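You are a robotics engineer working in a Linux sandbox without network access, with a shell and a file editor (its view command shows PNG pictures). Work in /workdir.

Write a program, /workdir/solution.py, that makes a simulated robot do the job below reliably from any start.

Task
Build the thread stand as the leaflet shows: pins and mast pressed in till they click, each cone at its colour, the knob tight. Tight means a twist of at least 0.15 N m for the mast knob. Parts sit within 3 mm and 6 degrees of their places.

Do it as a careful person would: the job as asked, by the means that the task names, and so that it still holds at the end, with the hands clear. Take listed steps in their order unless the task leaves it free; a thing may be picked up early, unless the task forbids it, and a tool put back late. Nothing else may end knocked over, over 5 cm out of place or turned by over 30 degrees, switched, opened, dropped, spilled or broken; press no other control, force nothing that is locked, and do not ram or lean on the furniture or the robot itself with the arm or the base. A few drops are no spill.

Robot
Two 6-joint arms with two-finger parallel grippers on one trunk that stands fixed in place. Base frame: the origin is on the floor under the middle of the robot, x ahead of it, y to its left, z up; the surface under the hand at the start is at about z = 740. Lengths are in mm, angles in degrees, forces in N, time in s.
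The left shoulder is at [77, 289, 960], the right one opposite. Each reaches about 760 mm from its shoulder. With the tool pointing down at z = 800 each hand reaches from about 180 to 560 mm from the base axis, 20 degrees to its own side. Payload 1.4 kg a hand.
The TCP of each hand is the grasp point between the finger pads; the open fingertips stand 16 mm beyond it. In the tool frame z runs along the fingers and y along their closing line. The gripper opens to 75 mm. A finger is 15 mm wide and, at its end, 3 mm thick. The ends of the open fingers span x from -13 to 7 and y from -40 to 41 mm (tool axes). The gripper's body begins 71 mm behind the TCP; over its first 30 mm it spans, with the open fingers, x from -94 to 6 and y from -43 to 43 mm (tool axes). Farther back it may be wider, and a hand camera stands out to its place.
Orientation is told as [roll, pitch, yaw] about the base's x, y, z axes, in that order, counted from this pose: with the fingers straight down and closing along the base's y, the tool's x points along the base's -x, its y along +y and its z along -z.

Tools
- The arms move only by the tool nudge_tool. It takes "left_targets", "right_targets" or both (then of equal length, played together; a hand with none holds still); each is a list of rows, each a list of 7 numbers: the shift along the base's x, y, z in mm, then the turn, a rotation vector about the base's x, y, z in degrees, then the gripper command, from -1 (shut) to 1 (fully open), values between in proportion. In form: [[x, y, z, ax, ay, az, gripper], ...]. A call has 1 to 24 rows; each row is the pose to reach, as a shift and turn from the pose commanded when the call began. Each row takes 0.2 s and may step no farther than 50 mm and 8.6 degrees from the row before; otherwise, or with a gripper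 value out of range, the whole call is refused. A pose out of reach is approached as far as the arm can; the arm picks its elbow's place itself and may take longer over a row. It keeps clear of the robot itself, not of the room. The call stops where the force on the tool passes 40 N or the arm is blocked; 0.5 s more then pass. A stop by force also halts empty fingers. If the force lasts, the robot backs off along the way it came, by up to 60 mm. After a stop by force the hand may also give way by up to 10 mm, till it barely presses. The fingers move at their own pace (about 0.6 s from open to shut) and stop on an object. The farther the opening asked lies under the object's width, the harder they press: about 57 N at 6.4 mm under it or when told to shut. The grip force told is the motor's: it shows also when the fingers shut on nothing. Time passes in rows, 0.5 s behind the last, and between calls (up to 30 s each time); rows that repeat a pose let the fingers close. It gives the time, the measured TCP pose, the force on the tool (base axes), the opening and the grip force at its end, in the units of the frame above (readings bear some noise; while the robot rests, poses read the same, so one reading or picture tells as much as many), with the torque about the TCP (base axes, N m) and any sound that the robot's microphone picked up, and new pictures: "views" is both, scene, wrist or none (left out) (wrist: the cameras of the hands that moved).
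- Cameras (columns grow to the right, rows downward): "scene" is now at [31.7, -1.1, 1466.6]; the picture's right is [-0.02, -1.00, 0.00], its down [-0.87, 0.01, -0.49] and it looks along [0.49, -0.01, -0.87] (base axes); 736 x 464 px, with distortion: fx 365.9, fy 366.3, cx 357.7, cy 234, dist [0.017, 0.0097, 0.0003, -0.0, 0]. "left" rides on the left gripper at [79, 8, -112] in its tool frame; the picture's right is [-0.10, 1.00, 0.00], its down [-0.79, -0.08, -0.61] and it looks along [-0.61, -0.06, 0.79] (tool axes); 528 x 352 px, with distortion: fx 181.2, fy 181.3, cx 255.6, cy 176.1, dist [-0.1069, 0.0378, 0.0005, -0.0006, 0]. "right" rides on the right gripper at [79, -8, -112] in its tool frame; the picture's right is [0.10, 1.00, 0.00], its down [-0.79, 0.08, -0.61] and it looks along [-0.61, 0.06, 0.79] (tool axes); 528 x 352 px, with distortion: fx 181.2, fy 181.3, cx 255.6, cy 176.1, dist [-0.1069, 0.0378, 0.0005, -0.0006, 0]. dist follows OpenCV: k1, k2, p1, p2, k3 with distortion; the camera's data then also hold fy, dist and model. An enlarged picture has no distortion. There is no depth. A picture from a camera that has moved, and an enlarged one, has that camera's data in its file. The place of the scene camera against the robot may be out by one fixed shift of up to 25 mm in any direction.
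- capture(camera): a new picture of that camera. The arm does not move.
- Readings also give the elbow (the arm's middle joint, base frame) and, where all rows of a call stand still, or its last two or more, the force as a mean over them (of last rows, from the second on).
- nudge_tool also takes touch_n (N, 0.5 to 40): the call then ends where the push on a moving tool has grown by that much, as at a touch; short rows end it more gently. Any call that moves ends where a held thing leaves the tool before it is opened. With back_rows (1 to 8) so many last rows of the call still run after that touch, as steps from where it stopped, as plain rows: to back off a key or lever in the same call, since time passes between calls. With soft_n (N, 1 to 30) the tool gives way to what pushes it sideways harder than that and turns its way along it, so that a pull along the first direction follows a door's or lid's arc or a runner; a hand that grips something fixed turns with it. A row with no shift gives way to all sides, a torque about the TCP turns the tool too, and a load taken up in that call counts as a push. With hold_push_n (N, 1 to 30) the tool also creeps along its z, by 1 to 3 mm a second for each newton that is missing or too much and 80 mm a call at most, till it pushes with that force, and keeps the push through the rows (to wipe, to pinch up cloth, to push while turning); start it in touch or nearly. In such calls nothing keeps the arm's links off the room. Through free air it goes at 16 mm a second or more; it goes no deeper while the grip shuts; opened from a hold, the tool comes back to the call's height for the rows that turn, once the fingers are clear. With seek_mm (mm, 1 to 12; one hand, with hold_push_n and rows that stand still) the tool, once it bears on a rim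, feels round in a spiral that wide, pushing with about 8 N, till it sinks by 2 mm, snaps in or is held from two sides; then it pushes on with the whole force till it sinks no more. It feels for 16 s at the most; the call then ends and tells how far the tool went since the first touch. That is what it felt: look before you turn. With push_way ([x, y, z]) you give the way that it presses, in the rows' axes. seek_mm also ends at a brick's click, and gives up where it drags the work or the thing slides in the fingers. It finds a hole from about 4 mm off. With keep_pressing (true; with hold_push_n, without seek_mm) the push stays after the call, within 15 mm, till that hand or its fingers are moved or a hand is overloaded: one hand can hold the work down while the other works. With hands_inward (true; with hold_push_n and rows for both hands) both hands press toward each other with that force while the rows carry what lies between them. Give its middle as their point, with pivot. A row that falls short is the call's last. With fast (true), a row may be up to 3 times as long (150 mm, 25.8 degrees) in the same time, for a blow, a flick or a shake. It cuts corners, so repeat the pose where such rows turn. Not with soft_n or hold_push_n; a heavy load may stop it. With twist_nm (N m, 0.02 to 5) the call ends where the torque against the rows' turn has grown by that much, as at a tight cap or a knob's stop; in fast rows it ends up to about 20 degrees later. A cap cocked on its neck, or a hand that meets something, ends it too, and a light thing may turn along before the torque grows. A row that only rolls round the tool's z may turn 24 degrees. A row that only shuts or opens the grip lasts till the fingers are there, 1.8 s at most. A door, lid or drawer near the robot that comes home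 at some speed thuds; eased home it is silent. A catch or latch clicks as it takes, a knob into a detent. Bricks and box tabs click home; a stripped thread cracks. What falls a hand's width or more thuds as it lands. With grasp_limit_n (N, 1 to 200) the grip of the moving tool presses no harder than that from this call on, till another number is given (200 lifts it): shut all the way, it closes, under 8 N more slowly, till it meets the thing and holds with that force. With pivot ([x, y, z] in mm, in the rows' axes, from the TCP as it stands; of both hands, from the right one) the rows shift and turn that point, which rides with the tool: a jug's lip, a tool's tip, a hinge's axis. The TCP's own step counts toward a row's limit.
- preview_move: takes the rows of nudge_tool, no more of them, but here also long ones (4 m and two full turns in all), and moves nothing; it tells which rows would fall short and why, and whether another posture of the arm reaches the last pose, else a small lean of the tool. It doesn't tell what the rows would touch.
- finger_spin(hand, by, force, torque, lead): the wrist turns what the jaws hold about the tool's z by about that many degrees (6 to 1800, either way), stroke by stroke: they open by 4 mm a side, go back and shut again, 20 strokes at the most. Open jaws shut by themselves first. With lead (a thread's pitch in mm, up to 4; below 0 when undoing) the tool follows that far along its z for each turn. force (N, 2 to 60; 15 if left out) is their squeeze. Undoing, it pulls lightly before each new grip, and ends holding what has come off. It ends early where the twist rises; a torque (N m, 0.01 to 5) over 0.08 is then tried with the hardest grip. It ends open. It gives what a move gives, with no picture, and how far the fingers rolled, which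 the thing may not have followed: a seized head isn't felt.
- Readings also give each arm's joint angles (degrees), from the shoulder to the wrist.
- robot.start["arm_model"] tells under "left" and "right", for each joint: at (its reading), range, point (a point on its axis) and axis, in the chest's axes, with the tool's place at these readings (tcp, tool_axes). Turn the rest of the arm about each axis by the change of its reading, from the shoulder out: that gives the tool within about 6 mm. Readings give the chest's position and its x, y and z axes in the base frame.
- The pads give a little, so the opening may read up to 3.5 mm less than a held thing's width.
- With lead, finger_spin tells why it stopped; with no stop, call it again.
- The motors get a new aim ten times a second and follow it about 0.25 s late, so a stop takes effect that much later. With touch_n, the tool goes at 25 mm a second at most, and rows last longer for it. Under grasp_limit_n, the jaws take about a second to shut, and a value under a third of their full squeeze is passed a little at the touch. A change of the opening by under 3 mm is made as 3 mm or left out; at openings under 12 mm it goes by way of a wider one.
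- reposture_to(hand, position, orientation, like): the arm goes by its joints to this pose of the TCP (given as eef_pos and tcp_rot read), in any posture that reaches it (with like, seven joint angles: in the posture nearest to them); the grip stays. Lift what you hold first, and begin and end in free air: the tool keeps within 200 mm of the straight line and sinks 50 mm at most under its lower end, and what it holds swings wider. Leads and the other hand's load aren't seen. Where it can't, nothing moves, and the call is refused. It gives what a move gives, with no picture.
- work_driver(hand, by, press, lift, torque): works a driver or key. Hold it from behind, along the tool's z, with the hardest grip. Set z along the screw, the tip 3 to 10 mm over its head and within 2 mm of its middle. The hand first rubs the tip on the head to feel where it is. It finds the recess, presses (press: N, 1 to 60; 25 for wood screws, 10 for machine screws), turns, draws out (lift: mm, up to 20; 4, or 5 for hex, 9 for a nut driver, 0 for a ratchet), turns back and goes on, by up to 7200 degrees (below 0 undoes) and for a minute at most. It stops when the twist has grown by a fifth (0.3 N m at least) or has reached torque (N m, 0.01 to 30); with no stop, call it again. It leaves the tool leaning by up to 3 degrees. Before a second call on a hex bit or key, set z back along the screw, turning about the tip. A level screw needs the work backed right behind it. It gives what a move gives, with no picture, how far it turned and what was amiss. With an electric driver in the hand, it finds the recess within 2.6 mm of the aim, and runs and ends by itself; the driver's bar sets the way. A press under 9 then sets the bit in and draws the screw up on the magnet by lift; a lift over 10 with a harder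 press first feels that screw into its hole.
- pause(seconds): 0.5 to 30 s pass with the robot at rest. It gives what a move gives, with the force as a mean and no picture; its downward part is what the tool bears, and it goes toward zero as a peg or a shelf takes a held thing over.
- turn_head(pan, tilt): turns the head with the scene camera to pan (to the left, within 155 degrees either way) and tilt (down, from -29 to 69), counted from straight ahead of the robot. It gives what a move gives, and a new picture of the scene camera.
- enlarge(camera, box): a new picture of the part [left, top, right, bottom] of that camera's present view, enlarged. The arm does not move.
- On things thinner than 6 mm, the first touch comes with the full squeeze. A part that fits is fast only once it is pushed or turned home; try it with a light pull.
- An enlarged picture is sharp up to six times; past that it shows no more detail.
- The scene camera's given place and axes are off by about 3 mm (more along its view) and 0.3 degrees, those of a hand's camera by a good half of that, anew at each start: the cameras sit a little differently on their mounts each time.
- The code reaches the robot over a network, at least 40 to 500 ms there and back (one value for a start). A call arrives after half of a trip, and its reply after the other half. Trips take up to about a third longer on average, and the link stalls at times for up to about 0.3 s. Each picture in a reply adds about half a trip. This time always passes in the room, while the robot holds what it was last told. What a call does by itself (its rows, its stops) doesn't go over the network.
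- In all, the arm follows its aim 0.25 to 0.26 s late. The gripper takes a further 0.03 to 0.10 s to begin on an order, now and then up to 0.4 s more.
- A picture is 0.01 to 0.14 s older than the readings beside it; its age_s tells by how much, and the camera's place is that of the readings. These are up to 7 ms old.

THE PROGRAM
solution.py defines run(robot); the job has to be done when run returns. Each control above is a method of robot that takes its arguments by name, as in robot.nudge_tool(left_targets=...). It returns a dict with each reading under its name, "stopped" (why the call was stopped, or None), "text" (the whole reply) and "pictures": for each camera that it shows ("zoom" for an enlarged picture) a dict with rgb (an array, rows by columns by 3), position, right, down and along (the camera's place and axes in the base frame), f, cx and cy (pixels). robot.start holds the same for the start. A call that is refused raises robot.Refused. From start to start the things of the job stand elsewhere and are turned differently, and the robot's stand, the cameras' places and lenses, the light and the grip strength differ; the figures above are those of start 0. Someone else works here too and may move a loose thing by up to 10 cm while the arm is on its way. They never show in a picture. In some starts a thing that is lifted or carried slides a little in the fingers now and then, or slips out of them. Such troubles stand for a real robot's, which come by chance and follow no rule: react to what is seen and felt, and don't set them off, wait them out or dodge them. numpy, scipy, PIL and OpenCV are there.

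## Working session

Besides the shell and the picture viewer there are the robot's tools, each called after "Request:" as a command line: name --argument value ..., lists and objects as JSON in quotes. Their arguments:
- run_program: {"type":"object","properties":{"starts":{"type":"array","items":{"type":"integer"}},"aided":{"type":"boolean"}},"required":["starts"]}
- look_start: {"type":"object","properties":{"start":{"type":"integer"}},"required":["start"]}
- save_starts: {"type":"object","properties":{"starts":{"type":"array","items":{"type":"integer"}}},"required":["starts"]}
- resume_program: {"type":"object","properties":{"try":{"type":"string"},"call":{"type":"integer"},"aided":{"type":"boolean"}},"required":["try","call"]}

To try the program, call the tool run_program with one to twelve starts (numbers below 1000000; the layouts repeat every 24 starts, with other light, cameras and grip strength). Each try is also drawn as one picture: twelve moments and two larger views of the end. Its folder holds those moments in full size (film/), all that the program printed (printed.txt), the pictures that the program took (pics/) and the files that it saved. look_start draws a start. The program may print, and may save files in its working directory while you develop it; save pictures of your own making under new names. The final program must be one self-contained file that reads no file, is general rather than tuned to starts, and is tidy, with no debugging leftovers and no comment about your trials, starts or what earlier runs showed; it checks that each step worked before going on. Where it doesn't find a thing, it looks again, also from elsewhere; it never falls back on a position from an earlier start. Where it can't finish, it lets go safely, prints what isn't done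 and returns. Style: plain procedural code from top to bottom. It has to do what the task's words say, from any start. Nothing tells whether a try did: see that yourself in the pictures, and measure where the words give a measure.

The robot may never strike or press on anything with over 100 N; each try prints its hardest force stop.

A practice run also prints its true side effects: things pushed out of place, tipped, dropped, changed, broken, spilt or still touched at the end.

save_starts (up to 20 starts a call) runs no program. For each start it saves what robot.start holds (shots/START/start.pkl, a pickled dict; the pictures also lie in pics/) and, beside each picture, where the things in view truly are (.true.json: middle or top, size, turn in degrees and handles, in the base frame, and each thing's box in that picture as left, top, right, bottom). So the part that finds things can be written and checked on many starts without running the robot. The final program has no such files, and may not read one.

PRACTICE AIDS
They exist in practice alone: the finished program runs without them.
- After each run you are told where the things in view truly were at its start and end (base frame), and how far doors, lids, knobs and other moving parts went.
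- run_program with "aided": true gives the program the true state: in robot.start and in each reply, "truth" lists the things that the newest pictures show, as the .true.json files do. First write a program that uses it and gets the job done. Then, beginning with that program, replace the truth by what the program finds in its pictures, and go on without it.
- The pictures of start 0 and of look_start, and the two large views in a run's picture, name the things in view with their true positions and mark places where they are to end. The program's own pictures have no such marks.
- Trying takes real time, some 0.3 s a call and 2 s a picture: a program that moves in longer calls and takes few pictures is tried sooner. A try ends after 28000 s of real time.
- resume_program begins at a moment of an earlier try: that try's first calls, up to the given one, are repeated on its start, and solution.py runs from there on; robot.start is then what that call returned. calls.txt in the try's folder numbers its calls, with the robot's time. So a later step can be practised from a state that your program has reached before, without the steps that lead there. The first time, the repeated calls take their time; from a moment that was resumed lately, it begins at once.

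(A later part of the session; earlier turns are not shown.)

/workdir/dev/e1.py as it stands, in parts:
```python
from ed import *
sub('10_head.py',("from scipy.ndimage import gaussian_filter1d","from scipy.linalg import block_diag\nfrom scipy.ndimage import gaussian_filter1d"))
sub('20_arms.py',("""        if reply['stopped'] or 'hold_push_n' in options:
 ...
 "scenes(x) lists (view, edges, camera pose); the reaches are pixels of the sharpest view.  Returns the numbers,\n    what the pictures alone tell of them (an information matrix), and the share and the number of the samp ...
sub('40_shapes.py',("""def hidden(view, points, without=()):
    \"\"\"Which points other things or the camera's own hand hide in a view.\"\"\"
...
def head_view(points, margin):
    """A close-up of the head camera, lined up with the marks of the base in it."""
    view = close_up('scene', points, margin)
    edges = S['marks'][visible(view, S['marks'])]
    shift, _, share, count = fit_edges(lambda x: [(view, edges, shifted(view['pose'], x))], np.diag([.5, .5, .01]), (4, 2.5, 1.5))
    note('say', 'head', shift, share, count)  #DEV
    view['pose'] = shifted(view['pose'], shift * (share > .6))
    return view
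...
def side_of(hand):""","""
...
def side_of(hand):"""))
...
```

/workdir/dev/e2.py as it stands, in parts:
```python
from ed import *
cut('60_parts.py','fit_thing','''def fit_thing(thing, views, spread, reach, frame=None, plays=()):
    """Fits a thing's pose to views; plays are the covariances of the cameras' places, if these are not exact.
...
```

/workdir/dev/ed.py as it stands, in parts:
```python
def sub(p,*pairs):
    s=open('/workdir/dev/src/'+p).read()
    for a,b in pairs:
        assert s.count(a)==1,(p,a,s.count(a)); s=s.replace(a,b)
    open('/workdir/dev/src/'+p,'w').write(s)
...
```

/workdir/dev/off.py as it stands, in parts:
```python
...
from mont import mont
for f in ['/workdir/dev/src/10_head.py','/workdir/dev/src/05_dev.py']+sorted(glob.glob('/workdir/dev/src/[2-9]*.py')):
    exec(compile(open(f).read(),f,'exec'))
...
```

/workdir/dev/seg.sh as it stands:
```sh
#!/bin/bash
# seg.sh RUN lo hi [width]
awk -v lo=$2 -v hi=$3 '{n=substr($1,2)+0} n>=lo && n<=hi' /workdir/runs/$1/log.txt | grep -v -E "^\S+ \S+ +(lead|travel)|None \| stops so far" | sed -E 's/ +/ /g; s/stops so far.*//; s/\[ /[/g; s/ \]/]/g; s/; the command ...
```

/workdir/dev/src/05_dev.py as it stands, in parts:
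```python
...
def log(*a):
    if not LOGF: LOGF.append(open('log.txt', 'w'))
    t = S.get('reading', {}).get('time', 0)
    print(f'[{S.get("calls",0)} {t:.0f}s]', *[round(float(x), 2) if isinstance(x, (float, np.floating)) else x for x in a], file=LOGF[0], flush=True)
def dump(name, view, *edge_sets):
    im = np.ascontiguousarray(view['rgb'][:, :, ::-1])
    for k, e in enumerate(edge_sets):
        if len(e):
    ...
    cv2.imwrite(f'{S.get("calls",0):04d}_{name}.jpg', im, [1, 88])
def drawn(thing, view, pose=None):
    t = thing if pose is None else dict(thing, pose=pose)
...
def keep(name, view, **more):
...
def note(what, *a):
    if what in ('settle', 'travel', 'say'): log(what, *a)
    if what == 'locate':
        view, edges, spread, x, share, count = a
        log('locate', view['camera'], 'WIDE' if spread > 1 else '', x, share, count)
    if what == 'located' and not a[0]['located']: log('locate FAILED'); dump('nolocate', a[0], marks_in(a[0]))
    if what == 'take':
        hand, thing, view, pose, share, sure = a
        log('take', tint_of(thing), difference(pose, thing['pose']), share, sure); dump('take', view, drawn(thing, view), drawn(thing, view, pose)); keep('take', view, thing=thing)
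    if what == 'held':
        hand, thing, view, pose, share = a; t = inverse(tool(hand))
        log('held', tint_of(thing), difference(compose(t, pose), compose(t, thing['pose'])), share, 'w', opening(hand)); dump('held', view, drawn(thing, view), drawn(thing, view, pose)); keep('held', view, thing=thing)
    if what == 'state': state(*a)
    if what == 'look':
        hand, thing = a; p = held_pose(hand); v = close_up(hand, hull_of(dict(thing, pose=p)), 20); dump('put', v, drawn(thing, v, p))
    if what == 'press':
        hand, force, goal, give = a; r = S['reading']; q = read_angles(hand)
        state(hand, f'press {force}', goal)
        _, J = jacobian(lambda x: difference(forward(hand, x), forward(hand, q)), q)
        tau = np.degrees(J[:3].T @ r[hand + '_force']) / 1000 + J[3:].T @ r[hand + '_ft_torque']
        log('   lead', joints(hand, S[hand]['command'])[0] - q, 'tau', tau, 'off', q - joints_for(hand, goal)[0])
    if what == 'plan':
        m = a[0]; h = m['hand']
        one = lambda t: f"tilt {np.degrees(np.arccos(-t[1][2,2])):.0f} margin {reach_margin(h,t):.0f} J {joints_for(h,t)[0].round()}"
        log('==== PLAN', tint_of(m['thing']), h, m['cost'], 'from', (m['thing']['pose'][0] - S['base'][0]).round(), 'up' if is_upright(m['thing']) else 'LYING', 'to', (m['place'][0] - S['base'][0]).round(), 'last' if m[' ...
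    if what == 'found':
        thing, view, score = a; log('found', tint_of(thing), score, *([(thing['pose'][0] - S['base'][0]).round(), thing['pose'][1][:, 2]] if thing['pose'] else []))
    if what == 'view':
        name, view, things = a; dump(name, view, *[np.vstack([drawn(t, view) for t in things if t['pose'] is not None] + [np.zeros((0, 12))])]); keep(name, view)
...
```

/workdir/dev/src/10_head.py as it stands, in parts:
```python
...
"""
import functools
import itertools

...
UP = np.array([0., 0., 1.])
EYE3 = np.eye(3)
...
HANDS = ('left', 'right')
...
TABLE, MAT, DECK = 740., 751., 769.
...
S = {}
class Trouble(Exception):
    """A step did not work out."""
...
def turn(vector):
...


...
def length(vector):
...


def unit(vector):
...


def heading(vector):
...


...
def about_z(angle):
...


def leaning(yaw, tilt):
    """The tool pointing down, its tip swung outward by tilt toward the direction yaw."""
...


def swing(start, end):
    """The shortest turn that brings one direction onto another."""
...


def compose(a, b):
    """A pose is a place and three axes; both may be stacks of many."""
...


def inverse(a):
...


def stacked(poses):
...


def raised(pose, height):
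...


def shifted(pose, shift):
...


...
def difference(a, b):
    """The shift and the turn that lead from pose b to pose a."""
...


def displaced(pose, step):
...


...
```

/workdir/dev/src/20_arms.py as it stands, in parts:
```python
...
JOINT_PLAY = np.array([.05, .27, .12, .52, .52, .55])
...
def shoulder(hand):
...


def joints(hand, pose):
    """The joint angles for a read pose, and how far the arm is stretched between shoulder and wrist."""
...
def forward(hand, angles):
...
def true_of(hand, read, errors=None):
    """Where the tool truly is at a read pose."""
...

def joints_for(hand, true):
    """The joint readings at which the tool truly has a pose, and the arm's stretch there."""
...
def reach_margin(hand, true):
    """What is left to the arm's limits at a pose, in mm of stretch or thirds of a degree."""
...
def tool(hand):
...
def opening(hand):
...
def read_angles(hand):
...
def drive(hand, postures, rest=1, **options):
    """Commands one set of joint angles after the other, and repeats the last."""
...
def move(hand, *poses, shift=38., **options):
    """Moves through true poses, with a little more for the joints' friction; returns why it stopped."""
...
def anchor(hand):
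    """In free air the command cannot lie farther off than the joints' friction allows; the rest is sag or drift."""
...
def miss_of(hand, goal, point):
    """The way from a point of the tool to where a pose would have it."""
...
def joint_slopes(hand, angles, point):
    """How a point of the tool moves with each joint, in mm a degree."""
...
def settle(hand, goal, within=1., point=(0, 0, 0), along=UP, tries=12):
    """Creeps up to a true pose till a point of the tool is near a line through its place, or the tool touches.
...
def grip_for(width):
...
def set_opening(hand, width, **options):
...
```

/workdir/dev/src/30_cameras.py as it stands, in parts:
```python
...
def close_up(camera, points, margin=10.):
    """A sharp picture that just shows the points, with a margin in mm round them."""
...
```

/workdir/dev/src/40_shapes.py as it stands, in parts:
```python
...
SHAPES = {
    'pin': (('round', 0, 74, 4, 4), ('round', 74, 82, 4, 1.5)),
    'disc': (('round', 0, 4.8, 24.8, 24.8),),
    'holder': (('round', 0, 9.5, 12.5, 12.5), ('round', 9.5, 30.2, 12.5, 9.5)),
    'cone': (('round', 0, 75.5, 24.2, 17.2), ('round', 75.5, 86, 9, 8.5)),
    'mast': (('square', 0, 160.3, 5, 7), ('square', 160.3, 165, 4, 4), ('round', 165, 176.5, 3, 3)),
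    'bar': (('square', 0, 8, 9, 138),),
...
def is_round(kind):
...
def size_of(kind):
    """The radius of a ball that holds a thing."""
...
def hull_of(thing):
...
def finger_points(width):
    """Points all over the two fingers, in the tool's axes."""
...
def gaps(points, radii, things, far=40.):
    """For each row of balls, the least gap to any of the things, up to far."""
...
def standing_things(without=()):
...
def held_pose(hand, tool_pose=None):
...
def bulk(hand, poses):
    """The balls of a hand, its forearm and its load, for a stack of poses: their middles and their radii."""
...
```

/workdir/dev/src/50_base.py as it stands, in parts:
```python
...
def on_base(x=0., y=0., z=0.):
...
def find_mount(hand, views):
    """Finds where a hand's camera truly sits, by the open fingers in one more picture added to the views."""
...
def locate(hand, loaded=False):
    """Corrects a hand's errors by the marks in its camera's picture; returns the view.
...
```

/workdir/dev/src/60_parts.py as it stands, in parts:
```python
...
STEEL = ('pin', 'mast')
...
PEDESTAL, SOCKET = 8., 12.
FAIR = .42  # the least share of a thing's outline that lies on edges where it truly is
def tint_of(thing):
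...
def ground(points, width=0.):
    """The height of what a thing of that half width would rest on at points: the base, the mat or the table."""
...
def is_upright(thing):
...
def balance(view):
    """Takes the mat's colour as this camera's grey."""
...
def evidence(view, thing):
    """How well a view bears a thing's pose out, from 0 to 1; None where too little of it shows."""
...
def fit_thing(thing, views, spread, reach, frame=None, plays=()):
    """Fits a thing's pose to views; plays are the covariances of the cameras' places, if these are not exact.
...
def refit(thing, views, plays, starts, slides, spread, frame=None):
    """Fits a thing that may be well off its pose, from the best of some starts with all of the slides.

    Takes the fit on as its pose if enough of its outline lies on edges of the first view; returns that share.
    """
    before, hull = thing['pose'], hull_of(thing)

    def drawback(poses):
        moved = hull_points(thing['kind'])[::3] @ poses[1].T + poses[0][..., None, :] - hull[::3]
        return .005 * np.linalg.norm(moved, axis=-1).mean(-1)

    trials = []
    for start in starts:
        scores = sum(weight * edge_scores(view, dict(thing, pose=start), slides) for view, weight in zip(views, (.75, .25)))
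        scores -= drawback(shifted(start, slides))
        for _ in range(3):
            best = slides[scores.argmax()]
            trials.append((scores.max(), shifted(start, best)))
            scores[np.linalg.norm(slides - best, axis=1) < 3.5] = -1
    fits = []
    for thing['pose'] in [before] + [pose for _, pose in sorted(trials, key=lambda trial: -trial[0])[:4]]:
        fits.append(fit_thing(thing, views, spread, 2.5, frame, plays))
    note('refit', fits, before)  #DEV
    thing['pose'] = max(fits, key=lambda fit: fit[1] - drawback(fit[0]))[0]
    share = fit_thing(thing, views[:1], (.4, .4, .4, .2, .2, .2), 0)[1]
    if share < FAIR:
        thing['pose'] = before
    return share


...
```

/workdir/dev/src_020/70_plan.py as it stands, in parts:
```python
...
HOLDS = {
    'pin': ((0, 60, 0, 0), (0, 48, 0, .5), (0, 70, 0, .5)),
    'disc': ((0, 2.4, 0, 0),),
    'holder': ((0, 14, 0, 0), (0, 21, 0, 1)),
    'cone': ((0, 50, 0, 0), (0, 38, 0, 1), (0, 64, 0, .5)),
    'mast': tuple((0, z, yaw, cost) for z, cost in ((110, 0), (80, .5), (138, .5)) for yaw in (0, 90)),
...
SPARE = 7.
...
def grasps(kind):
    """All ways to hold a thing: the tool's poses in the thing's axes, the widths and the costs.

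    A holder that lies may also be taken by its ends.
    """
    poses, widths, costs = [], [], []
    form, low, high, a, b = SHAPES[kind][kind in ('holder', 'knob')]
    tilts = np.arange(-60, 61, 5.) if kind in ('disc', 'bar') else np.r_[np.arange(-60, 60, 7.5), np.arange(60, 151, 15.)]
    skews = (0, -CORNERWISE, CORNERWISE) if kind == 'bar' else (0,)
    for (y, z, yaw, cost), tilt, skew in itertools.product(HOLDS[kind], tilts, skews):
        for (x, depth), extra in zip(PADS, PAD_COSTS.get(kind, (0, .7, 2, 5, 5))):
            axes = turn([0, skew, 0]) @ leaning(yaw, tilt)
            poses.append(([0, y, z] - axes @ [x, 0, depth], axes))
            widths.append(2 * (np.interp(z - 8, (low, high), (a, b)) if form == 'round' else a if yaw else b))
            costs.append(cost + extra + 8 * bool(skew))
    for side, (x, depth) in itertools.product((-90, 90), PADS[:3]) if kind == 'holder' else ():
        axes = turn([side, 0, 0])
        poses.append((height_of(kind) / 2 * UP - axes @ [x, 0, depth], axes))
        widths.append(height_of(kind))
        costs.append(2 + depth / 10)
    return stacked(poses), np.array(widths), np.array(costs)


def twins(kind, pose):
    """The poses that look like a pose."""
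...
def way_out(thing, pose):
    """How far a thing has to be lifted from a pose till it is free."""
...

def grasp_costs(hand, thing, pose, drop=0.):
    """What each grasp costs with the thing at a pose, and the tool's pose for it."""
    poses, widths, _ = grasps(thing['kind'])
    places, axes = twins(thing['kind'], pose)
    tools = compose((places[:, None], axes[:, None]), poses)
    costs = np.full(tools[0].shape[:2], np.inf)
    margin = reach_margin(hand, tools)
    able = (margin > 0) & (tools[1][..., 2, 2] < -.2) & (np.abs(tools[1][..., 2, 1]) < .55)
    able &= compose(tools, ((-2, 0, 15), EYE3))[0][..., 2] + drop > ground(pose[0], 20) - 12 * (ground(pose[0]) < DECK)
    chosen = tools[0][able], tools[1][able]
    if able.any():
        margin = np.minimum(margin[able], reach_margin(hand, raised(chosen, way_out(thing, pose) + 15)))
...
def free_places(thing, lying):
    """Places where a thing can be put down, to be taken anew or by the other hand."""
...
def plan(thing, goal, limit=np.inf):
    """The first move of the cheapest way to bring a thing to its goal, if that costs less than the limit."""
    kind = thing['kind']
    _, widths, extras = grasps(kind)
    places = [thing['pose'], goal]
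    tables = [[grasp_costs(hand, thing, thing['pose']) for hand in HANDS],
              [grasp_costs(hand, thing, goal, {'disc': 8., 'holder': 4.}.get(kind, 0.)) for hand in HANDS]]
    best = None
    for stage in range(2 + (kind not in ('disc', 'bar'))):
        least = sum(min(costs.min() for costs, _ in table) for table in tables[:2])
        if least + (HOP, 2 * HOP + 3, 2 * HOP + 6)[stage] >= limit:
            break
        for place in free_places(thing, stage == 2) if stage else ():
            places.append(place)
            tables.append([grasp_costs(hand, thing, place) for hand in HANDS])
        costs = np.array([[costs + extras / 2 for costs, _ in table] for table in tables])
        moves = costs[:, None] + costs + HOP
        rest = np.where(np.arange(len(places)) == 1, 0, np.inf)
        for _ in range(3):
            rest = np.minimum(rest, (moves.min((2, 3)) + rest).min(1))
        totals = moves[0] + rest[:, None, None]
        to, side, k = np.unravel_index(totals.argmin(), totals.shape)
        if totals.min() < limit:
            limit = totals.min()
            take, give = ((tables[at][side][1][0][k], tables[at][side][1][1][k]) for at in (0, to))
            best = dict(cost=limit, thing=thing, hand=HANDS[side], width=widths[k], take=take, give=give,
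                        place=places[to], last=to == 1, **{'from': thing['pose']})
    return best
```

```bash
cd /workdir/dev; cat > e5.py <<'EOF'
from ed import *
sub('40_shapes.py',
("""'pin': (('round', 0, 74, 4, 4), ('round', 74, 82, 4, 1.5)),""",
 """'pin': (('round', 0, 2.5, 2.8, 4), ('round', 2.5, 74, 4, 4), ('round', 74, 82, 4, 1.5)),"""),
("""    'mast': (('square', 0, 160.3, 5, 7), ('square', 160.3, 165, 4, 4), ('round', 165, 176.5, 3, 3)),""",
 """    'mast': (('square', 0, 1.5, 3.7, 5.7), ('square', 1.5, 160.3, 5, 7), ('square', 160.3, 165, 4, 4),
             ('round', 165, 176.5, 3, 3)),"""))
sub('60_parts.py',
("""    share = fit_thing(thing, views[:1], (.4, .4, .4, .2, .2, .2), 0)[1]""",
 """    share = fit_thing(thing, views[:1], (.4, .4, .4, .2, .2, .2), 0, None, plays[:1])[1]"""))
sub('70_plan.py',
("""    'cone': ((0, 50, 0, 0), (0, 38, 0, 1), (0, 64, 0, .5)),""",
 """    'cone': ((0, 50, 0, 0), (0, 38, 0, 1), (0, 64, 0, .5), (0, 22, 0, 3)),"""),
("""    form, low, high, a, b = SHAPES[kind][kind in ('holder', 'knob')]
    tilts = np.arange(-60, 61, 5.) if kind in ('disc', 'bar') else np.r_[np.arange(-60, 60, 7.5), np.arange(60, 151, 15.)]
""","""    form, low, high, a, b = next(piece for piece in SHAPES[kind] if piece[2] > HOLDS[kind][0][1])
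    tilts = np.arange(-60, 61, 5.) if kind in ('disc', 'bar') else np.arange(-60, 160, 7.5)
"""),
("""def grasp_costs(hand, thing, pose, drop=0.):
    \"\"\"What each grasp costs with the thing at a pose, and the tool's pose for it.\"\"\"
    poses, widths, _ = grasps(thing['kind'])
""","""def grasp_costs(hand, thing, pose, last=False, choices=None):
    \"\"\"What each grasp costs with the thing at a pose, and the tool's pose for it.

    At their last place, discs and holders may slide down the last bit of their pin by themselves.
    \"\"\"
    poses, widths = choices or grasps(thing['kind'])[:2]
    drop = last * {'disc': 8., 'holder': 4.}.get(thing['kind'], 0.)
"""),
("""    \"\"\"The first move of the cheapest way to bring a thing to its goal, if that costs less than the limit.\"\"\"
    kind = thing['kind']
    _, widths, extras = grasps(kind)
""","""    \"\"\"The first move of the cheapest way to bring a thing to its goal, if that costs less than the limit.

    Each failure with the thing shuffles the costs of its grasps, so that the next try differs.
    \"\"\"
    kind = thing['kind']
    _, widths, extras = grasps(kind)
    extras = extras + min(2. * thing['failures'], 8.) * np.random.default_rng(thing['failures']).random(len(extras))
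"""),
("""              [grasp_costs(hand, thing, goal, {'disc': 8., 'holder': 4.}.get(kind, 0.)) for hand in HANDS]]""",
 """              [grasp_costs(hand, thing, goal, True) for hand in HANDS]]"""),
("""place=places[to], last=to == 1, **{'from': thing['pose']})""","""origin=thing['pose'], place=places[to], last=to == 1)"""))
EOF
python3 e5.py
cat > src/80_handling.py <<'EOF'


# ---------------------------------------------------------------- taking and putting

SQUEEZE = {'pin': 200, 'mast': 200, 'bar': 30, 'disc': 8, 'holder': 15, 'cone': 15, 'knob': 20}
AIM = {'pin': .9, 'mast': .7, 'bar': .8, 'knob': .6}
STIFFNESS = np.array([300., 430., 260., 20., 20., 20.])  # of the joints, in N m a radian

# Where a part is offered to its hole or pin, try after try: so far away from the shoulder, and to the left.
OFFERS = ((0, 0), (0, 0), (1.5, 0), (-1.5, 0), (0, 1.3), (0, -1.3), (2.8, 0), (-2.8, 0))


def within_reach(hand, pose, pull=0.):
    """The pose drawn toward the shoulder by pull; to be in reach it is drawn further or tilted outward."""
    inward = unit((shoulder(hand) - pose[0]) * [1, 1, 0])
    pulls, tilts = (grid.ravel() for grid in np.meshgrid(np.arange(0, 200, 2.), np.arange(21)))
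    turns = np.array([turn(2 * k * np.cross(UP, inward)) for k in range(21)])
    poses = pose[0] + (pull + pulls[:, None]) * inward, turns[tilts] @ pose[1]
    best = np.argmin(pulls + 4 * tilts - 100 * np.minimum(reach_margin(hand, poses), 0))
    return poses[0][best], poses[1][best]


def is_near(a, b, shift, angle):
    step = difference(a, b)
    return length(step[:3]) < shift and length(step[3:]) < angle


def route(hand, corners):
    """Poses from corner to corner, along straight lines of the joints."""
    path = corners[:1]
    for start, end in zip(corners, corners[1:]):
        a, b, step = joints_for(hand, start)[0], joints_for(hand, end)[0], difference(end, start)
        count = 1 + int(max(length(step[:3]) / 32, length(step[3:]) / 6, np.abs(b - a).max() / 9))
        path += [true_of(hand, forward(hand, a + (b - a) * (k + 1) / count)) for k in range(count)]
    return path


def travel(hand, goal):
    """Goes to a pose in free air by the lowest way that keeps the arm and its load clear of things."""
    start, best = tool(hand), (-np.inf, None)
    ways = ((885, 0), (930, 0), (930, 60), (970, 0), (970, 70), (1020, 0), (1020, 90), (1070, 40), (1070, 140), (1120, 80))
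    for level, pull in ((0, 0),) * is_near(start, goal, 20, 12) + ways:
        vias = [within_reach(hand, raised(end, level - end[0][2]), pull) for end in (start, goal) if level > end[0][2]]
        path = route(hand, [start, *vias, goal])
        poses = stacked(path)
        points, radii = bulk(hand, poses)
        gap = np.minimum(gaps(points, radii, standing_things(), 30.), (points[..., 2] - radii).min(1) - TABLE)
        needed = [gap[k] - 2 + .2 * np.linalg.norm(poses[0] - poses[0][k], axis=1) for k in (0, -1)]
        slack = (gap - np.minimum(np.minimum(*needed), 25)).min()
        if slack > best[0] + 1:
            best = (slack, path[1:])
        if slack >= 0:
            break
    note('travel', hand, level, pull, best[0], len(best[1]))  #DEV
    stopped = move(hand, *best[1], rest=2)
    if stopped:
        raise Trouble(f'the {hand} hand was stopped on its way: {stopped}')
    anchor(hand)


def park(hand):
    """Takes a hand to its side, out of the head camera's sight and of the other hand's way."""
    pose = np.array([215., -515. * side_of(hand), 1005.]), leaning(-50 * side_of(hand), 0)
    if length(tool(hand)[0] - pose[0]) > 40:
        travel(hand, pose)


def calibrate(hand):
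    """Looks at the base in three postures, to learn the errors of an arm's readings."""
    fingers = []
    for x, y, z, yaw, tilt in ((-170, -50, 200, 0, 15), (-130, 10, 140, -25, 30), (-120, -110, 130, 25, 35)):
        place = on_base(x, y * side_of(hand), z)[0]
        travel(hand, within_reach(hand, (place, leaning(heading(place - shoulder(hand)) + yaw * side_of(hand), tilt))))
        find_mount(hand, fingers)
        view = locate(hand)
        if hand not in S['grey'] and view['located']:
            balance(view)
    if hand not in S['grey']:
        raise Trouble(f'the {hand} camera does not find the base')
    park(hand)


def lower(hand, goal, point=(0, 0, 0), touch=9.):
    """Takes a point of the tool gently down as for a pose; returns how much is left, and whether it touched."""
    goal = shifted(tool(hand), miss_of(hand, goal, point))
    for _ in range(4):
        before = tool(hand)[0][2]
        stopped = move(hand, goal, shift=5., touch_n=touch)
        left = -miss_of(hand, goal, point)[2]
        if not stopped or left < 1.5 or before - tool(hand)[0][2] < 1.5 or S[hand]['lost']:
            break
    return left, bool(stopped)


def lift(hand, height, pace=16.):
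    """Takes the tool straight up, as far as its reach allows; returns why it stopped."""
    return move(hand, *[within_reach(hand, raised(tool(hand), share * height)) for share in (.3, .6, 1)], shift=pace, rest=0)


def holds_something(hand):
    thing = S[hand]['holds']
    return thing is not None and not S[hand]['lost'] and thing['width'] - 6 < opening(hand) < thing['width'] + 5


def check_hold(hand):
    if not holds_something(hand):
        raise Trouble(f'the {S[hand]["holds"]["kind"]} is not between the fingers')


def measure_held(hand, loaded=False):
    """Finds how a thing lies in the fingers, where it may have slid and swivelled; returns whether it was seen.

    The hand's camera cannot well tell how far away it is, so the head's camera looks too.
    """
    thing = S[hand]['holds']
    located = locate(hand, loaded)['located']
    place, axes = tool(hand)
    thing['pose'] = held_pose(hand)
    hull = hull_of(thing)
    hull = hull[np.linalg.norm(hull - thing['pose'][0], axis=1) < 95]
    views = [close_up(hand, hull, 16)] + ([] if loaded else [head_view(hull, 30)])
    ray = unit(thing['pose'][0] - views[0]['pose'][0])
    plays = [(.4 if located else 2.5) ** 2 * EYE3 + 4 * np.outer(ray, ray), .25 * EYE3] if len(views) > 1 else []
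    pads, pace = place + 7 * axes[:, 2], min(7.5, 160 / size_of(thing['kind']))
    starts = [compose((pads, turn(k * pace * axes[:, 1])), shifted(thing['pose'], -pads)) for k in range(-8, 9)]
    slides = np.array([(x, 0, z) for x in range(-14, 15, 2) for z in range(-14, 15, 2)]) @ axes.T
    note('before', 'held', thing, views)  #DEV
    share = refit(thing, views, plays, starts, slides, (2, 1, 2, .7, 3, .7), (place, axes))
    note('after', 'held', thing, views, share, hand)  #DEV
    thing['in_hand'] = compose(inverse((place, axes)), thing['pose'])
    return share >= FAIR


def gauge(hand):
    """The true pose of a held thing that may bear on something, which bends the arm more than its readings tell."""
    arm, thing = S[hand], S[hand]['holds']
    unloaded = arm['errors'], arm['doubt'], thing['in_hand']
    if thing['kind'] in STEEL:
        locate(hand, True)
    else:
        measure_held(hand, True)
    pose = held_pose(hand)
    note('look', hand, thing)  #DEV
    arm['errors'], arm['doubt'], thing['in_hand'] = unloaded
    return pose


def fingertips(pose, width=0.):
    """The height of the fingers' lowest point at a pose."""
    return (np.vstack(finger_points(width)) @ pose[1][2]).min() + pose[0][2]


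def height_over(thing, pose):
    """How far the tool has to rise from a grasp till its fingers are well above the thing."""
    return max(hull_of(thing)[:, 2].max() - fingertips(pose) + 10, 28.)


def sight(hand, thing):
    """Makes a thing's pose exact in a close-up of a hand's camera."""
    locate(hand)
    views = [close_up(hand, hull_of(thing), 18), thing['view']]
    lean = 2. if thing['kind'] in STEEL or not is_upright(thing) else .5
    slides = np.array(list(itertools.product(range(-8, 9, 2), range(-8, 9, 2), (-3, 0, 3))), float)
    note('before', 'take', thing, views)  #DEV
    share = refit(thing, views, [.01 * EYE3, 2.25 * EYE3], [thing['pose']], slides, (3, 3, 1.5, lean, lean, 3))
    note('after', 'take', thing, views, share, hand)  #DEV
    if share < FAIR or share + (evidence(views[0], thing) or 0) < .8:
        raise Trouble(f'the {thing["kind"]} is not where it was')


def take(step):
    """Takes a thing as planned and lifts it free."""
    hand, thing = step['hand'], step['thing']
    kind, planned = thing['kind'], compose(inverse(step['take']), thing['pose'])
    rise = height_over(thing, step['take'])
    S[hand].update(grip=grip_for(step['width'] + 2 * SPARE), lost=False)
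    travel(hand, within_reach(hand, raised(step['take'], rise)))
    sight(hand, thing)
    grasp = compose(thing['pose'], inverse(planned))
    settle(hand, within_reach(hand, raised(grasp, rise - 5)), 2.)
    left, touched = lower(hand, grasp)
    if left > 5:
        raise Trouble(f'the fingers met something above the {kind}')
    settle(hand, raised(grasp, left + 1.5) if touched else grasp, 1.2)
    set_opening(hand, 0, grasp_limit_n=SQUEEZE[kind])
    slip = difference(compose(inverse(tool(hand)), thing['pose']), planned) * [1, 0, 1, 0, 1, 0]
    thing.update(in_hand=displaced(planned, slip), width=step['width'], home=False, handled=True)
    step['origin'], S[hand]['holds'] = thing['pose'], thing
    note('state', hand, 'shut', grasp)  #DEV
    check_hold(hand)
    stopped = move(hand, raised(tool(hand), way_out(thing, thing['pose']) + 4), shift=8., rest=0)
    if stopped or lift(hand, 22):
        raise Trouble(f'the {kind} did not come up with the fingers')


def release(hand):
    """Opens the fingers and takes them up."""
    thing = S[hand]['holds']
    set_opening(hand, min(opening(hand), thing['width'] + 5) + 2 * SPARE - 1, grasp_limit_n=200)
    S[hand]['holds'] = None
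    lift(hand, height_over(thing, tool(hand)) + (0 if thing['kind'] in STEEL else way_out(thing, thing['pose']) / 2))


def press(hand, seat):
    """Pushes a held pin or mast down from its seat's pose, harder and harder, till it clicks.

    The soft joints give way to the push, so each is commanded further by as much as it will give.
    """
    angles = joints_for(hand, seat)[0]
    give = np.degrees(np.degrees(-joint_slopes(hand, angles, S[hand]['holds']['in_hand'][0])[2]) / 1000 / STIFFNESS)
    for force in range(2, 60, 6):
        stopped = 'snap' in S['heard'] or drive(hand, [angles + force * give], rest=2)['stopped']
        note('press', hand, force, seat, give)  #DEV
        if stopped:
            break
    drive(hand, [angles + 3 * give], rest=2)
    note('press', hand, 'eased', seat, give)  #DEV
    return 'snap' in S['heard']


def dip(hand, mouth):
    """Lines the held thing up over its hole or pin and dips it in; returns whether it went in.

    The shoulder dips it in alone, as the other joints would stick and jerk.
    """
    thing = S[hand]['holds']
    kind, foot = thing['kind'], thing['in_hand'][0]
    way = joint_slopes(hand, read_angles(hand), foot)[:, 1]
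    along = way / way[2]
    settle(hand, shifted(mouth, 3.5 * along), AIM.get(kind, 1.3), foot, along)
    command, depth = joints(hand, S[hand]['command'])[0], 4.5 - miss_of(hand, mouth, foot)[2]
    ahead = command[1] - read_angles(hand)[1]
    steps = np.linspace(.4, 1, 3) * (JOINT_PLAY[1] - ahead - depth / way[2])
    drive(hand, [command + [0, step, 0, 0, 0, 0] for step in steps])
    note('say', 'dipped', miss_of(hand, mouth, foot), S['reading'][hand + '_force'])  #DEV
    if kind != 'knob':
        move(hand, shifted(tool(hand), miss_of(hand, raised(mouth, -8), foot)), shift=2.)
    check_hold(hand)
    place, axes = gauge(hand)
    miss = compose(mouth, thing['in_hand'])[0] - place
    note('say', 'dip', miss, 'read', miss_of(hand, mouth, foot), 'tilt', np.degrees(np.arccos(min(axes[2, 2], 1))), S['reading'][hand + '_force'])  #DEV
    if kind == 'knob':
        return miss[2] > 1.5 and length(miss[:2]) < 2.2 and axes[2, 2] > .985
    return (miss[2] > 4 and axes[2, 2] > .985) or 'snap' in S['heard']


def set_down(hand, goal, entry, last):
    """Lowers the held thing, over its pin or into its hole if it has one; returns whether it got there."""
    thing = S[hand]['holds']
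    kind, foot, seat = thing['kind'], thing['in_hand'][0], compose(goal, thing['in_hand'])[0][2]
    S['heard'] = ''
    if not entry or kind == 'cone':
        settle(hand, raised(goal, entry + 5), 1.5, foot)
    elif not dip(hand, raised(goal, entry)):
        return False
    if kind in STEEL and entry:
        if entry > SOCKET:
            lower(hand, raised(goal, 2), foot, 6.)
        return not last or press(hand, goal)
    if kind == 'knob' and last:
        return True
    if kind == 'bar' and last:
        lower(hand, raised(goal, -1), foot, 6.)
        above = gauge(hand)[0][2] - seat
        note('say', 'bar above its seat', above)  #DEV
        return above < 2.3
    threaded = entry and kind in ('disc', 'holder')
    left, _ = lower(hand, raised(goal, max(0., seat + 1.5 - fingertips(goal, opening(hand))) if threaded else 0.), foot)
    note('state', hand, 'lowered', goal)  #DEV
    return left < (entry - 15 if threaded else 8)


def aim(step):
    """The tool's pose that has the held thing at its place, however it lies in the fingers by now."""
    hand, thing, (place, axes) = step['hand'], step['thing'], step['place']
    now = step['give'][1] @ thing['in_hand'][1]
    if is_round(thing['kind']):
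        axes = swing(now[:, 2], axes[:, 2]) @ now
    else:
        axes = max(twins(thing['kind'], (place, axes))[1], key=lambda twin: (twin * now).sum())
    pose = compose((place, axes), inverse(thing['in_hand']))
    if not is_near(pose, step['give'], 8, 10):
        hold = stacked([inverse(thing['in_hand'])]), np.array([thing['width']])
        costs, tools = grasp_costs(hand, thing, step['place'], step['last'], hold)
        note('say', 'replan', difference(pose, step['give']), costs)  #DEV
        if not np.isfinite(costs[0]):
            raise Trouble(f'the {thing["kind"]} lies badly in the fingers')
        pose = step['give'] = tools[0][0], tools[1][0]
    return pose


def hover(step, height):
    """Brings the held thing over its place and measures it there; returns whether it was seen."""
    hand = step['hand']
    for _ in range(3):
        goal = aim(step)
        travel(hand, within_reach(hand, raised(goal, height)))
        check_hold(hand)
        seen = measure_held(hand)
        if is_near(aim(step), goal, 12, 12):
            return seen
    raise Trouble(f'the {step["thing"]["kind"]} does not stay put in the fingers')


def put(step):
    """Brings the held thing to its place and lets it go."""
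    hand, thing = step['hand'], step['thing']
    entry, unseen = way_out(thing, step['place']), 0
    for ahead, aside in OFFERS if entry else OFFERS[:2]:
        unseen += not hover(step, entry + 20)
        if unseen > 1:
            break
        goal = shifted(aim(step), about_z(heading(step['place'][0] - shoulder(hand))) @ [ahead, aside, 0])
        note('say', 'offer', ahead, aside)  #DEV
        if move(hand, raised(goal, entry + 7), shift=8., rest=2):
            raise Trouble(f'the {thing["kind"]} met something or slipped')
        locate(hand)
        if set_down(hand, goal, entry, step['last']):
            check_hold(hand)
            thing.update(pose=step['place'], home='snap' in S['heard'] or (step['last'] and thing['kind'] != 'knob'))
            release(hand)
            return
        check_hold(hand)
        lift(hand, goal[0][2] + entry + 20 - tool(hand)[0][2], 8.)
    raise Trouble(f'the {thing["kind"]} does not go into its place')


def let_go(hand):
    """Opens the fingers where they are and takes them up."""
    width = opening(hand) if S[hand]['holds'] is None else S[hand]['holds']['width']
    S[hand]['holds'] = None
    set_opening(hand, max(width, opening(hand)) + 2 * SPARE, grasp_limit_n=200)
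    lift(hand, 60)


def lay_down(hand):
    """Lowers the held thing to a free spot of the mat, just as it lies in the fingers."""
    thing = S[hand]['holds']
    spots = [place for place, _ in free_places(dict(thing, kind='disc'), False)]
    spot = min(spots, key=lambda place: length(place - shoulder(hand)), default=tool(hand)[0])
    axes = leaning(heading(spot - shoulder(hand)), 20)
    hull = hull_of(dict(thing, pose=held_pose(hand, (np.zeros(3), axes))))
    low = min(hull[:, 2].min(), fingertips((np.zeros(3), axes)))
    goal = np.r_[(spot - hull.mean(0))[:2], ground(spot) + 1 - low], axes
    travel(hand, within_reach(hand, raised(goal, 40)))
    lower(hand, within_reach(hand, goal))
    thing['pose'] = held_pose(hand)


def recover(step):
    """After something went wrong, puts down what the hand still holds and leaves the hand in free air."""
    hand, thing = step['hand'], step['thing']
    places = [step['origin']]
    if holds_something(hand) and thing['kind'] != 'bar':
        places += [place for lying in range(1 + (thing['kind'] != 'disc')) for place in free_places(thing, lying)]
    tries = 0
    for place in places:
        way = dict(step, give=step['take'], place=place, last=False)
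        with contextlib.suppress(Trouble, S['robot'].Refused):
            if holds_something(hand) and tries < 3:
                aim(way)
                tries += 1
                note('say', 'putting back', place[0] - S['base'][0])  #DEV
                put(way)
                return
    with contextlib.suppress(Trouble, S['robot'].Refused):
        if holds_something(hand):
            note('say', 'laying down')  #DEV
            lay_down(hand)
    let_go(hand)
EOF
python3 - <<'EOF'
import sys; sys.path.insert(0,'/workdir/dev')
from ed import *
sub('10_head.py',("import functools\n","import contextlib\nimport functools\n"))
s=open('/workdir/dev/src/05_dev.py').read()
a=s.index("    if what == 'take':"); b=s.index("    if what == 'state':")
s=s[:a]+'''    if what == 'before':
        name, thing, views = a; S['was'] = thing['pose']
        keep(name, views[0], thing=thing, **({'second': views[1]} if name == 'held' and len(views) > 1 else {}))
    if what == 'after':
        name, thing, views, share, hand = a; t = inverse(tool(hand)) if name == 'held' else (np.zeros(3), EYE3)
        log(name, tint_of(thing), difference(compose(t, thing['pose']), compose(t, S['was'])), share, 'ev', evidence(views[0], thing), 'w', opening(hand))
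        for k, view in enumerate(views[:1 + (name == 'held')]): dump(name + 'H' * k, view, drawn(thing, view, S['was']), drawn(thing, view))
'''+s[b:]
s=s.replace("""        hand, thing = a; p = held_pose(hand); v = close_up(hand, hull_of(dict(thing, pose=p)), 20); dump('put', v, drawn(thing, v, p))""",
"""        hand, thing = a
        if thing['kind'] in STEEL: p = held_pose(hand); v = close_up(hand, p[0], 30); dump('gauge', v, drawn(thing, v, p))""")
open('/workdir/dev/src/05_dev.py','w').write(s)
EOF
```

```text
(no output)
```

```bash
cd /workdir/dev; ./seg.sh 020_start4 670 985 130 | grep -v -E "locate|settle" | cut -c1-150 | awk 'NR<=130'
```

```text
[670 902s] held knob [-0.1 -0.2 -0.2 0. -0.4 -0.] 0.7 w 24.1
[674 906s] stopped in row 4: TOUCH| 
[674 907s] say dip [-0.7 -0.6 0.3] [1.6, 0.9, -0.5]
[678 909s] held knob [-0.1 0.1 0. -0.1 -0.4 0.1] 0.64 w 24.1
[685 918s] say dip [-0.8 -0.8 3.] [-4.9, -2.7, -1.3]
[686 918s] stopped in row 2: TOUCH| 
[686 919s] lowered miss [1.1 0.9 0.5 0.1 0.8 -0.1] F [-1.1, 0.0, 1.9] w 23.9 g 16.4
[693 928s] say inspect knob 0.94 0.64 [0.8 -0.1 -0. 0.1 0.1 0.]
[693 928s] say DONE knob [0.8 -0.1 -0.]
[701 945s] shut miss [1.8 1.4 3.9 0.7 -0.7 0.3] F [-1.3, -0.6, 0.2] w 23.7 g 15.7
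[702 949s] stroke 5.2 miss [1.2 1.6 2.9 -0.6 -0.6 0.9] F [-1.9, -3.0, -0.8] w 23.7 g 16.7
[707 958s] shut miss [0.9 -0.4 -0.5 0.8 -0.4 -0.1] F [5.2, 0.5, 1.3] w 24.4 g 17.1
[708 963s] stroke 4.9 miss [-0.5 2.4 -0.5 0.3 -0.5 1.2] F [-1.8, -2.0, 0.7] w 24.4 g 16.6
[712 970s] shut miss [0.8 1. -0.6 0.7 -0.4 0.6] F [-0.6, 0.8, 0.0] w 24.1 g 16.8
[713 975s] stroke 4.6 miss [-0.4 2.6 -0.2 0.4 -0.6 1.3] F [-1.5, -2.3, -2.6] w 23.8 g 16.7
[717 983s] shut miss [1.1 -0.9 -1.4 0.2 -0. 0.6] F [1.7, 1.1, 0.4] w 24.4 g 16.3
[718 987s] stroke 4.3 miss [-0.9 2.9 -0.9 0.4 -0.2 1.3] F [-0.8, -2.6, -0.1] w 24.4 g 16.8
[722 995s] shut miss [-0.1 0.6 -0.5 0.3 0.1 0.7] F [4.6, 0.2, 3.0] w 23.9 g 16.3
[723 999s] stroke 4.0 miss [-0.7 1.2 -0.6 0.2 -0.2 1.4] F [-2.5, -2.0, 0.1] w 23.9 g 16.8
[727 1007s] shut miss [0.6 1. -0.3 0.6 0.1 0.8] F [5.3, 0.6, 4.2] w 24.4 g 16.1
[728 1011s] stroke 3.7 miss [-0. 1.2 -1. 1. -1.2 1.2] F [-2.0, -2.0, 0.7] w 24.4 g 16.3
[741 1030s] shut miss [1.7 -1. 0.1 -0. 0.6 0.7] F [-1.8, 0.5, -0.3] w 23.9 g 16.1
[742 1034s] stroke 3.4 miss [-1.3 2.8 0.1 0.4 -0.4 1.1] F [-2.2, -2.2, 0.1] w 23.9 g 16.6
[746 1042s] shut miss [0.7 -1. -2.7 0.1 -0.3 0.7] F [-1.3, -0.2, -0.5] w 24.4 g 16.5
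[747 1046s] stroke 3.1 miss [-2.3 3.5 -2.1 0.5 -0.2 1.3] F [-0.4, -1.4, -1.1] w 24.4 g 16.5
[751 1054s] shut miss [0.3 -0. -1.1 0.4 -0.3 0.7] F [-3.5, -0.5, 0.0] w 23.9 g 16.7
[752 1058s] stroke 2.8 miss [-1.5 2.3 -1.1 0.5 -0.1 1.5] F [-0.9, -1.1, -0.2] w 23.8 g 16.6
[757 1067s] shut miss [1.2 -0.6 -3.7 0.3 0.2 0.4] F [4.8, 2.3, 0.5] w 24.4 g 15.7
[758 1072s] stroke 2.5 miss [-1.3 3. -3.8 0.9 -0.8 1.3] F [-0.2, -2.2, -0.1] w 24.4 g 16.5
[770 1091s] shut miss [0.2 -1.3 1.4 0.8 -0.1 0.3] F [-5.1, -1.0, -1.1] w 0.0 g 32.4
[775 1100s] say knob height [0.1 0.1 2.9] 0.92 0.59
[775 1100s] say knob height [0. 0.2 2.9] 0.92 0.6
[775 1100s] say knob height [-0. 0.2 3.] 0.92 0.6
[775 1100s] say knob height [-0.1 0.2 3.1] 0.92 0.61
[785 1119s] shut miss [0.5 -0.9 -0.5 -0.3 -0.3 0.] F [2.8, 1.1, 0.0] w 24.2 g 16.2
[786 1123s] stroke 2.8 miss [-1.3 3. -0.6 0. 0.5 0.7] F [-3.1, -2.7, 0.1] w 24.1 g 16.8
[795 1137s] shut miss [0.9 -0.5 -2.1 -0.3 0. 0.1] F [-3.3, -0.3, -0.5] w 24.4 g 16.4
[796 1141s] stroke 2.5 miss [-1.4 2.5 -1.8 0.5 0. 1.3] F [-1.7, -3.4, -0.4] w 24.4 g 16.4
[801 1150s] shut miss [0.7 0.2 -0.9 -0.1 -0.3 0.1] F [3.4, 0.6, 4.4] w 23.9 g 16.3
[802 1155s] stroke 2.2 miss [-0.4 1.4 -1.4 0.3 -0.6 1.] F [-2.7, -2.1, -0.3] w 23.9 g 16.5
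[809 1166s] shut miss [0.3 1.2 -0.9 0.4 0.1 0.6] F [-4.2, -0.7, 0.6] w 24.4 g 16.4
[810 1170s] stroke 1.9 miss [-0.6 2. -0.5 0.6 -0.6 1.2] F [-2.2, -2.0, 0.0] w 24.4 g 16.6
[816 1181s] shut miss [1.1 1.7 0.5 0.7 -0. 0.7] F [1.7, -0.8, 4.2] w 23.7 g 15.7
[817 1185s] stroke 1.6 miss [0.7 2.1 1.1 -0.1 -0.4 1.4] F [-2.3, -1.7, -1.7] w 23.7 g 17.1
[821 1193s] shut miss [0.2 2. 0.6 1. -0.2 0.7] F [4.6, 0.3, 3.5] w 24.1 g 16.5
[822 1197s] stroke 1.3 miss [-0.3 2.4 0.7 0.1 -0.7 1.1] F [-2.5, -2.1, 0.5] w 24.1 g 16.9
[826 1205s] shut miss [0.6 1.9 -0.1 0.6 -0. 0.7] F [-4.8, -1.7, 0.5] w 23.9 g 15.5
[827 1210s] stroke 1.0 miss [-0.2 2. 0.5 0.1 -0.4 1.5] F [-0.2, 0.4, -0.7] w 23.8 g 16.6
[831 1218s] shut miss [0.5 1.7 0.5 0.6 0. 0.8] F [-3.7, -1.3, 0.1] w 24.1 g 16.4
[832 1222s] stroke 0.7 miss [0. 1.4 0.5 0.7 -1.1 1.3] F [-2.8, -2.0, -0.2] w 24.1 g 16.7
[846 1243s] shut miss [-0.2 -1.2 -2.8 0.1 1. 0.2] F [-4.5, -0.5, -0.9] w 0.0 g 38.8
[851 1252s] say knob height [0. 0.4 0.5] 0.93 0.64
[851 1252s] say knob height [-0. 0.4 0.6] 0.93 0.64
[851 1252s] say knob height [-0.1 0.4 0.6] 0.93 0.64
[851 1252s] say knob height [-0.1 0. 1.8] 0.85 0.42
[861 1270s] shut miss [0.9 -0. 0.3 -0. 0. -0.1] F [-4.3, -0.2, 0.8] w 24.1 g 16.0
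[862 1275s] stroke 0.2 miss [0. 2.1 0.3 -0.5 0.3 0.6] F [-3.1, -2.5, -0.5] w 23.9 g 16.1
[871 1289s] shut miss [1. 0.5 -0.5 0.2 0.2 0.4] F [3.1, 0.8, 3.7] w 23.9 g 16.2
[872 1289s] stopped in row 17: the torque grew by the amount asked| 
[872 1293s] stroke -0.1 miss [0.1 0.8 0.2 -0.3 -0.6 0.7] F [0.8, 2.1, 2.9] w 23.9 g 17.3
[880 1305s] shut miss [1.3 -0.2 -0.2 0.1 -0.2 -0.] F [4.9, 1.1, 0.5] w 23.7 g 26.1
[881 1306s] tighten 0.1 miss [0.4 1.5 -0. 0.3 -0.9 1.8] F [4.8, 0.9, 0.7] w 23.7 g 26.1
[882 1307s] tighten 0.1 miss [0.7 1.5 -0.4 0.3 -1.3 2.2] F [4.2, 0.5, 2.1] w 23.7 g 26.9
[883 1308s] tighten 0.1 miss [0.6 1.4 -0.3 0. -1. 2.3] F [4.2, 0.3, 1.7] w 23.8 g 27.1
[884 1309s] tighten 0.1 miss [-0.1 0.9 -0.2 -0.5 -0.7 1.9] F [2.4, -0.3, 1.5] w 24.1 g 28.9
[885 1310s] tighten 0.1 miss [-1.1 0.2 -0.3 -0.5 0.1 1.4] F [2.1, -1.0, 2.2] w 23.9 g 27.5
[886 1312s] tighten 0.1 miss [-2.2 -0.8 -0.6 -0.5 0.3 1.1] F [1.1, -1.8, 3.5] w 23.4 g 26.7
[887 1312s] tighten 0.1 miss [-2.7 -0.6 -0.4 -1. 0.2 1.6] F [-0.4, -1.7, 4.2] w 23.7 g 27.9
[888 1314s] tighten 0.1 miss [-1.8 0.1 -0.5 -1. 0.2 1.8] F [0.5, -0.6, 3.6] w 23.7 g 27.8
[895 1323s] shut miss [1. 1.1 1. 0.1 -0.5 0.] F [3.7, 0.1, 3.7] w 24.1 g 16.0
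[896 1323s] stopped in row 13: the held thing the tool| 
[896 1327s] stroke -0.3 miss [-11.6 -4.7 -7.2 -1.7 3.1 0.6] F [-2.5, -0.9, 3.1] w 0.0 g 14.6
[907 1343s] shut miss [5.6 10.9 11.2 1.9 -2.9 1.1] F [1.6, -0.7, 1.4] w 0.0 g 0.0
[923 1365s] shut miss [1.7 4.9 5.1 1.9 -1.3 0.3] F [-3.7, -0.4, -2.3] w 0.0 g 4.1
[928 1374s] say knob height [0. 0.7 0.1] 0.94 0.65
[928 1374s] say knob height [-0. 0.7 0.2] 0.94 0.66
[928 1374s] say knob height [-0.1 0.7 0.2] 0.94 0.66
[928 1374s] say knob height [0. -0.3 7.3] 0.16 0.21
[939 1394s] shut miss [0.3 1.6 0.9 0.7 -0.2 0.2] F [4.8, 0.4, 3.7] w 24.1 g 16.1
[940 1394s] stopped in row 19: the torque grew by the amount asked| 
[940 1400s] stroke -0.1 miss [1.1 1.4 0.7 0.2 -1.2 1.4] F [0.1, 0.3, -0.1] w 23.8 g 16.6
[945 1408s] shut miss [0.8 1. -0.9 -0.2 -0.4 0.4] F [-3.5, -0.2, 1.0] w 24.1 g 26.2
[946 1410s] tighten 0.1 miss [0.1 1.8 -1.6 0.7 -0.7 1.4] F [4.5, -0.8, 2.2] w 24.1 g 25.9
[947 1411s] tighten 0.1 miss [-0.4 1.1 -1.8 0.7 -0.6 1.6] F [2.9, -1.6, 4.3] w 23.7 g 27.0
[948 1412s] tighten 0.1 miss [-0.3 0.8 -1.7 0.1 -1. 1.9] F [2.5, -0.8, 3.4] w 23.7 g 27.3
[949 1413s] tighten 0.1 miss [-0.9 -0.1 -1.8 0.1 -0.4 2.] F [2.8, -1.7, 4.1] w 23.7 g 27.9
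[950 1414s] tighten 0.1 miss [-1.9 -0.9 -2.2 0.2 0.2 1.5] F [1.0, -2.7, 4.4] w 23.4 g 27.1
[951 1415s] tighten 0.1 miss [-3.4 -1.2 -2.2 0.1 0.4 1.3] F [0.1, -2.0, 6.4] w 23.0 g 27.1
[952 1416s] tighten 0.1 miss [-4. -1.5 -2.2 -0.2 0.4 1.7] F [-2.4, -3.9, 6.5] w 22.8 g 27.1
[953 1418s] tighten 0.1 miss [-5.8 -2. -2.3 0.3 1.3 0.5] F [-1.7, -1.6, 6.5] w 21.8 g 26.8
[958 1425s] shut miss [1. -0.6 0.1 -0.3 -0.6 -0.1] F [-1.4, -0.6, -0.6] w 24.4 g 16.0
[959 1425s] stopped in row 11: the held thing the tool| 
[959 1428s] stroke -0.3 miss [-11.5 -3.3 -7.5 -1.5 2.7 -2.1] F [-2.5, -1.3, 1.7] w 0.1 g 0.7
[974 1448s] shut miss [-0.6 -1.8 -0.1 1.4 0.5 0.3] F [1.8, 1.2, 4.4] w 0.0 g 0.1
[979 1455s] shut miss [0.8 -1.7 1. 0.1 -0.3 0.1] F [-3.0, -0.7, -1.0] w 0.0 g 35.6
[984 1464s] say knob height [0. 0.8 0.1] 0.93 0.64
[984 1464s] say knob height [-0. 0.9 0.2] 0.94 0.65
[984 1464s] say knob height [-0.1 0.8 0.2] 0.94 0.64
[984 1464s] say knob height [0. -0.2 6.8] 0.14 0.19
[984 1464s] say STOPPED the knob does not come tight ['knob', 'last check']
```

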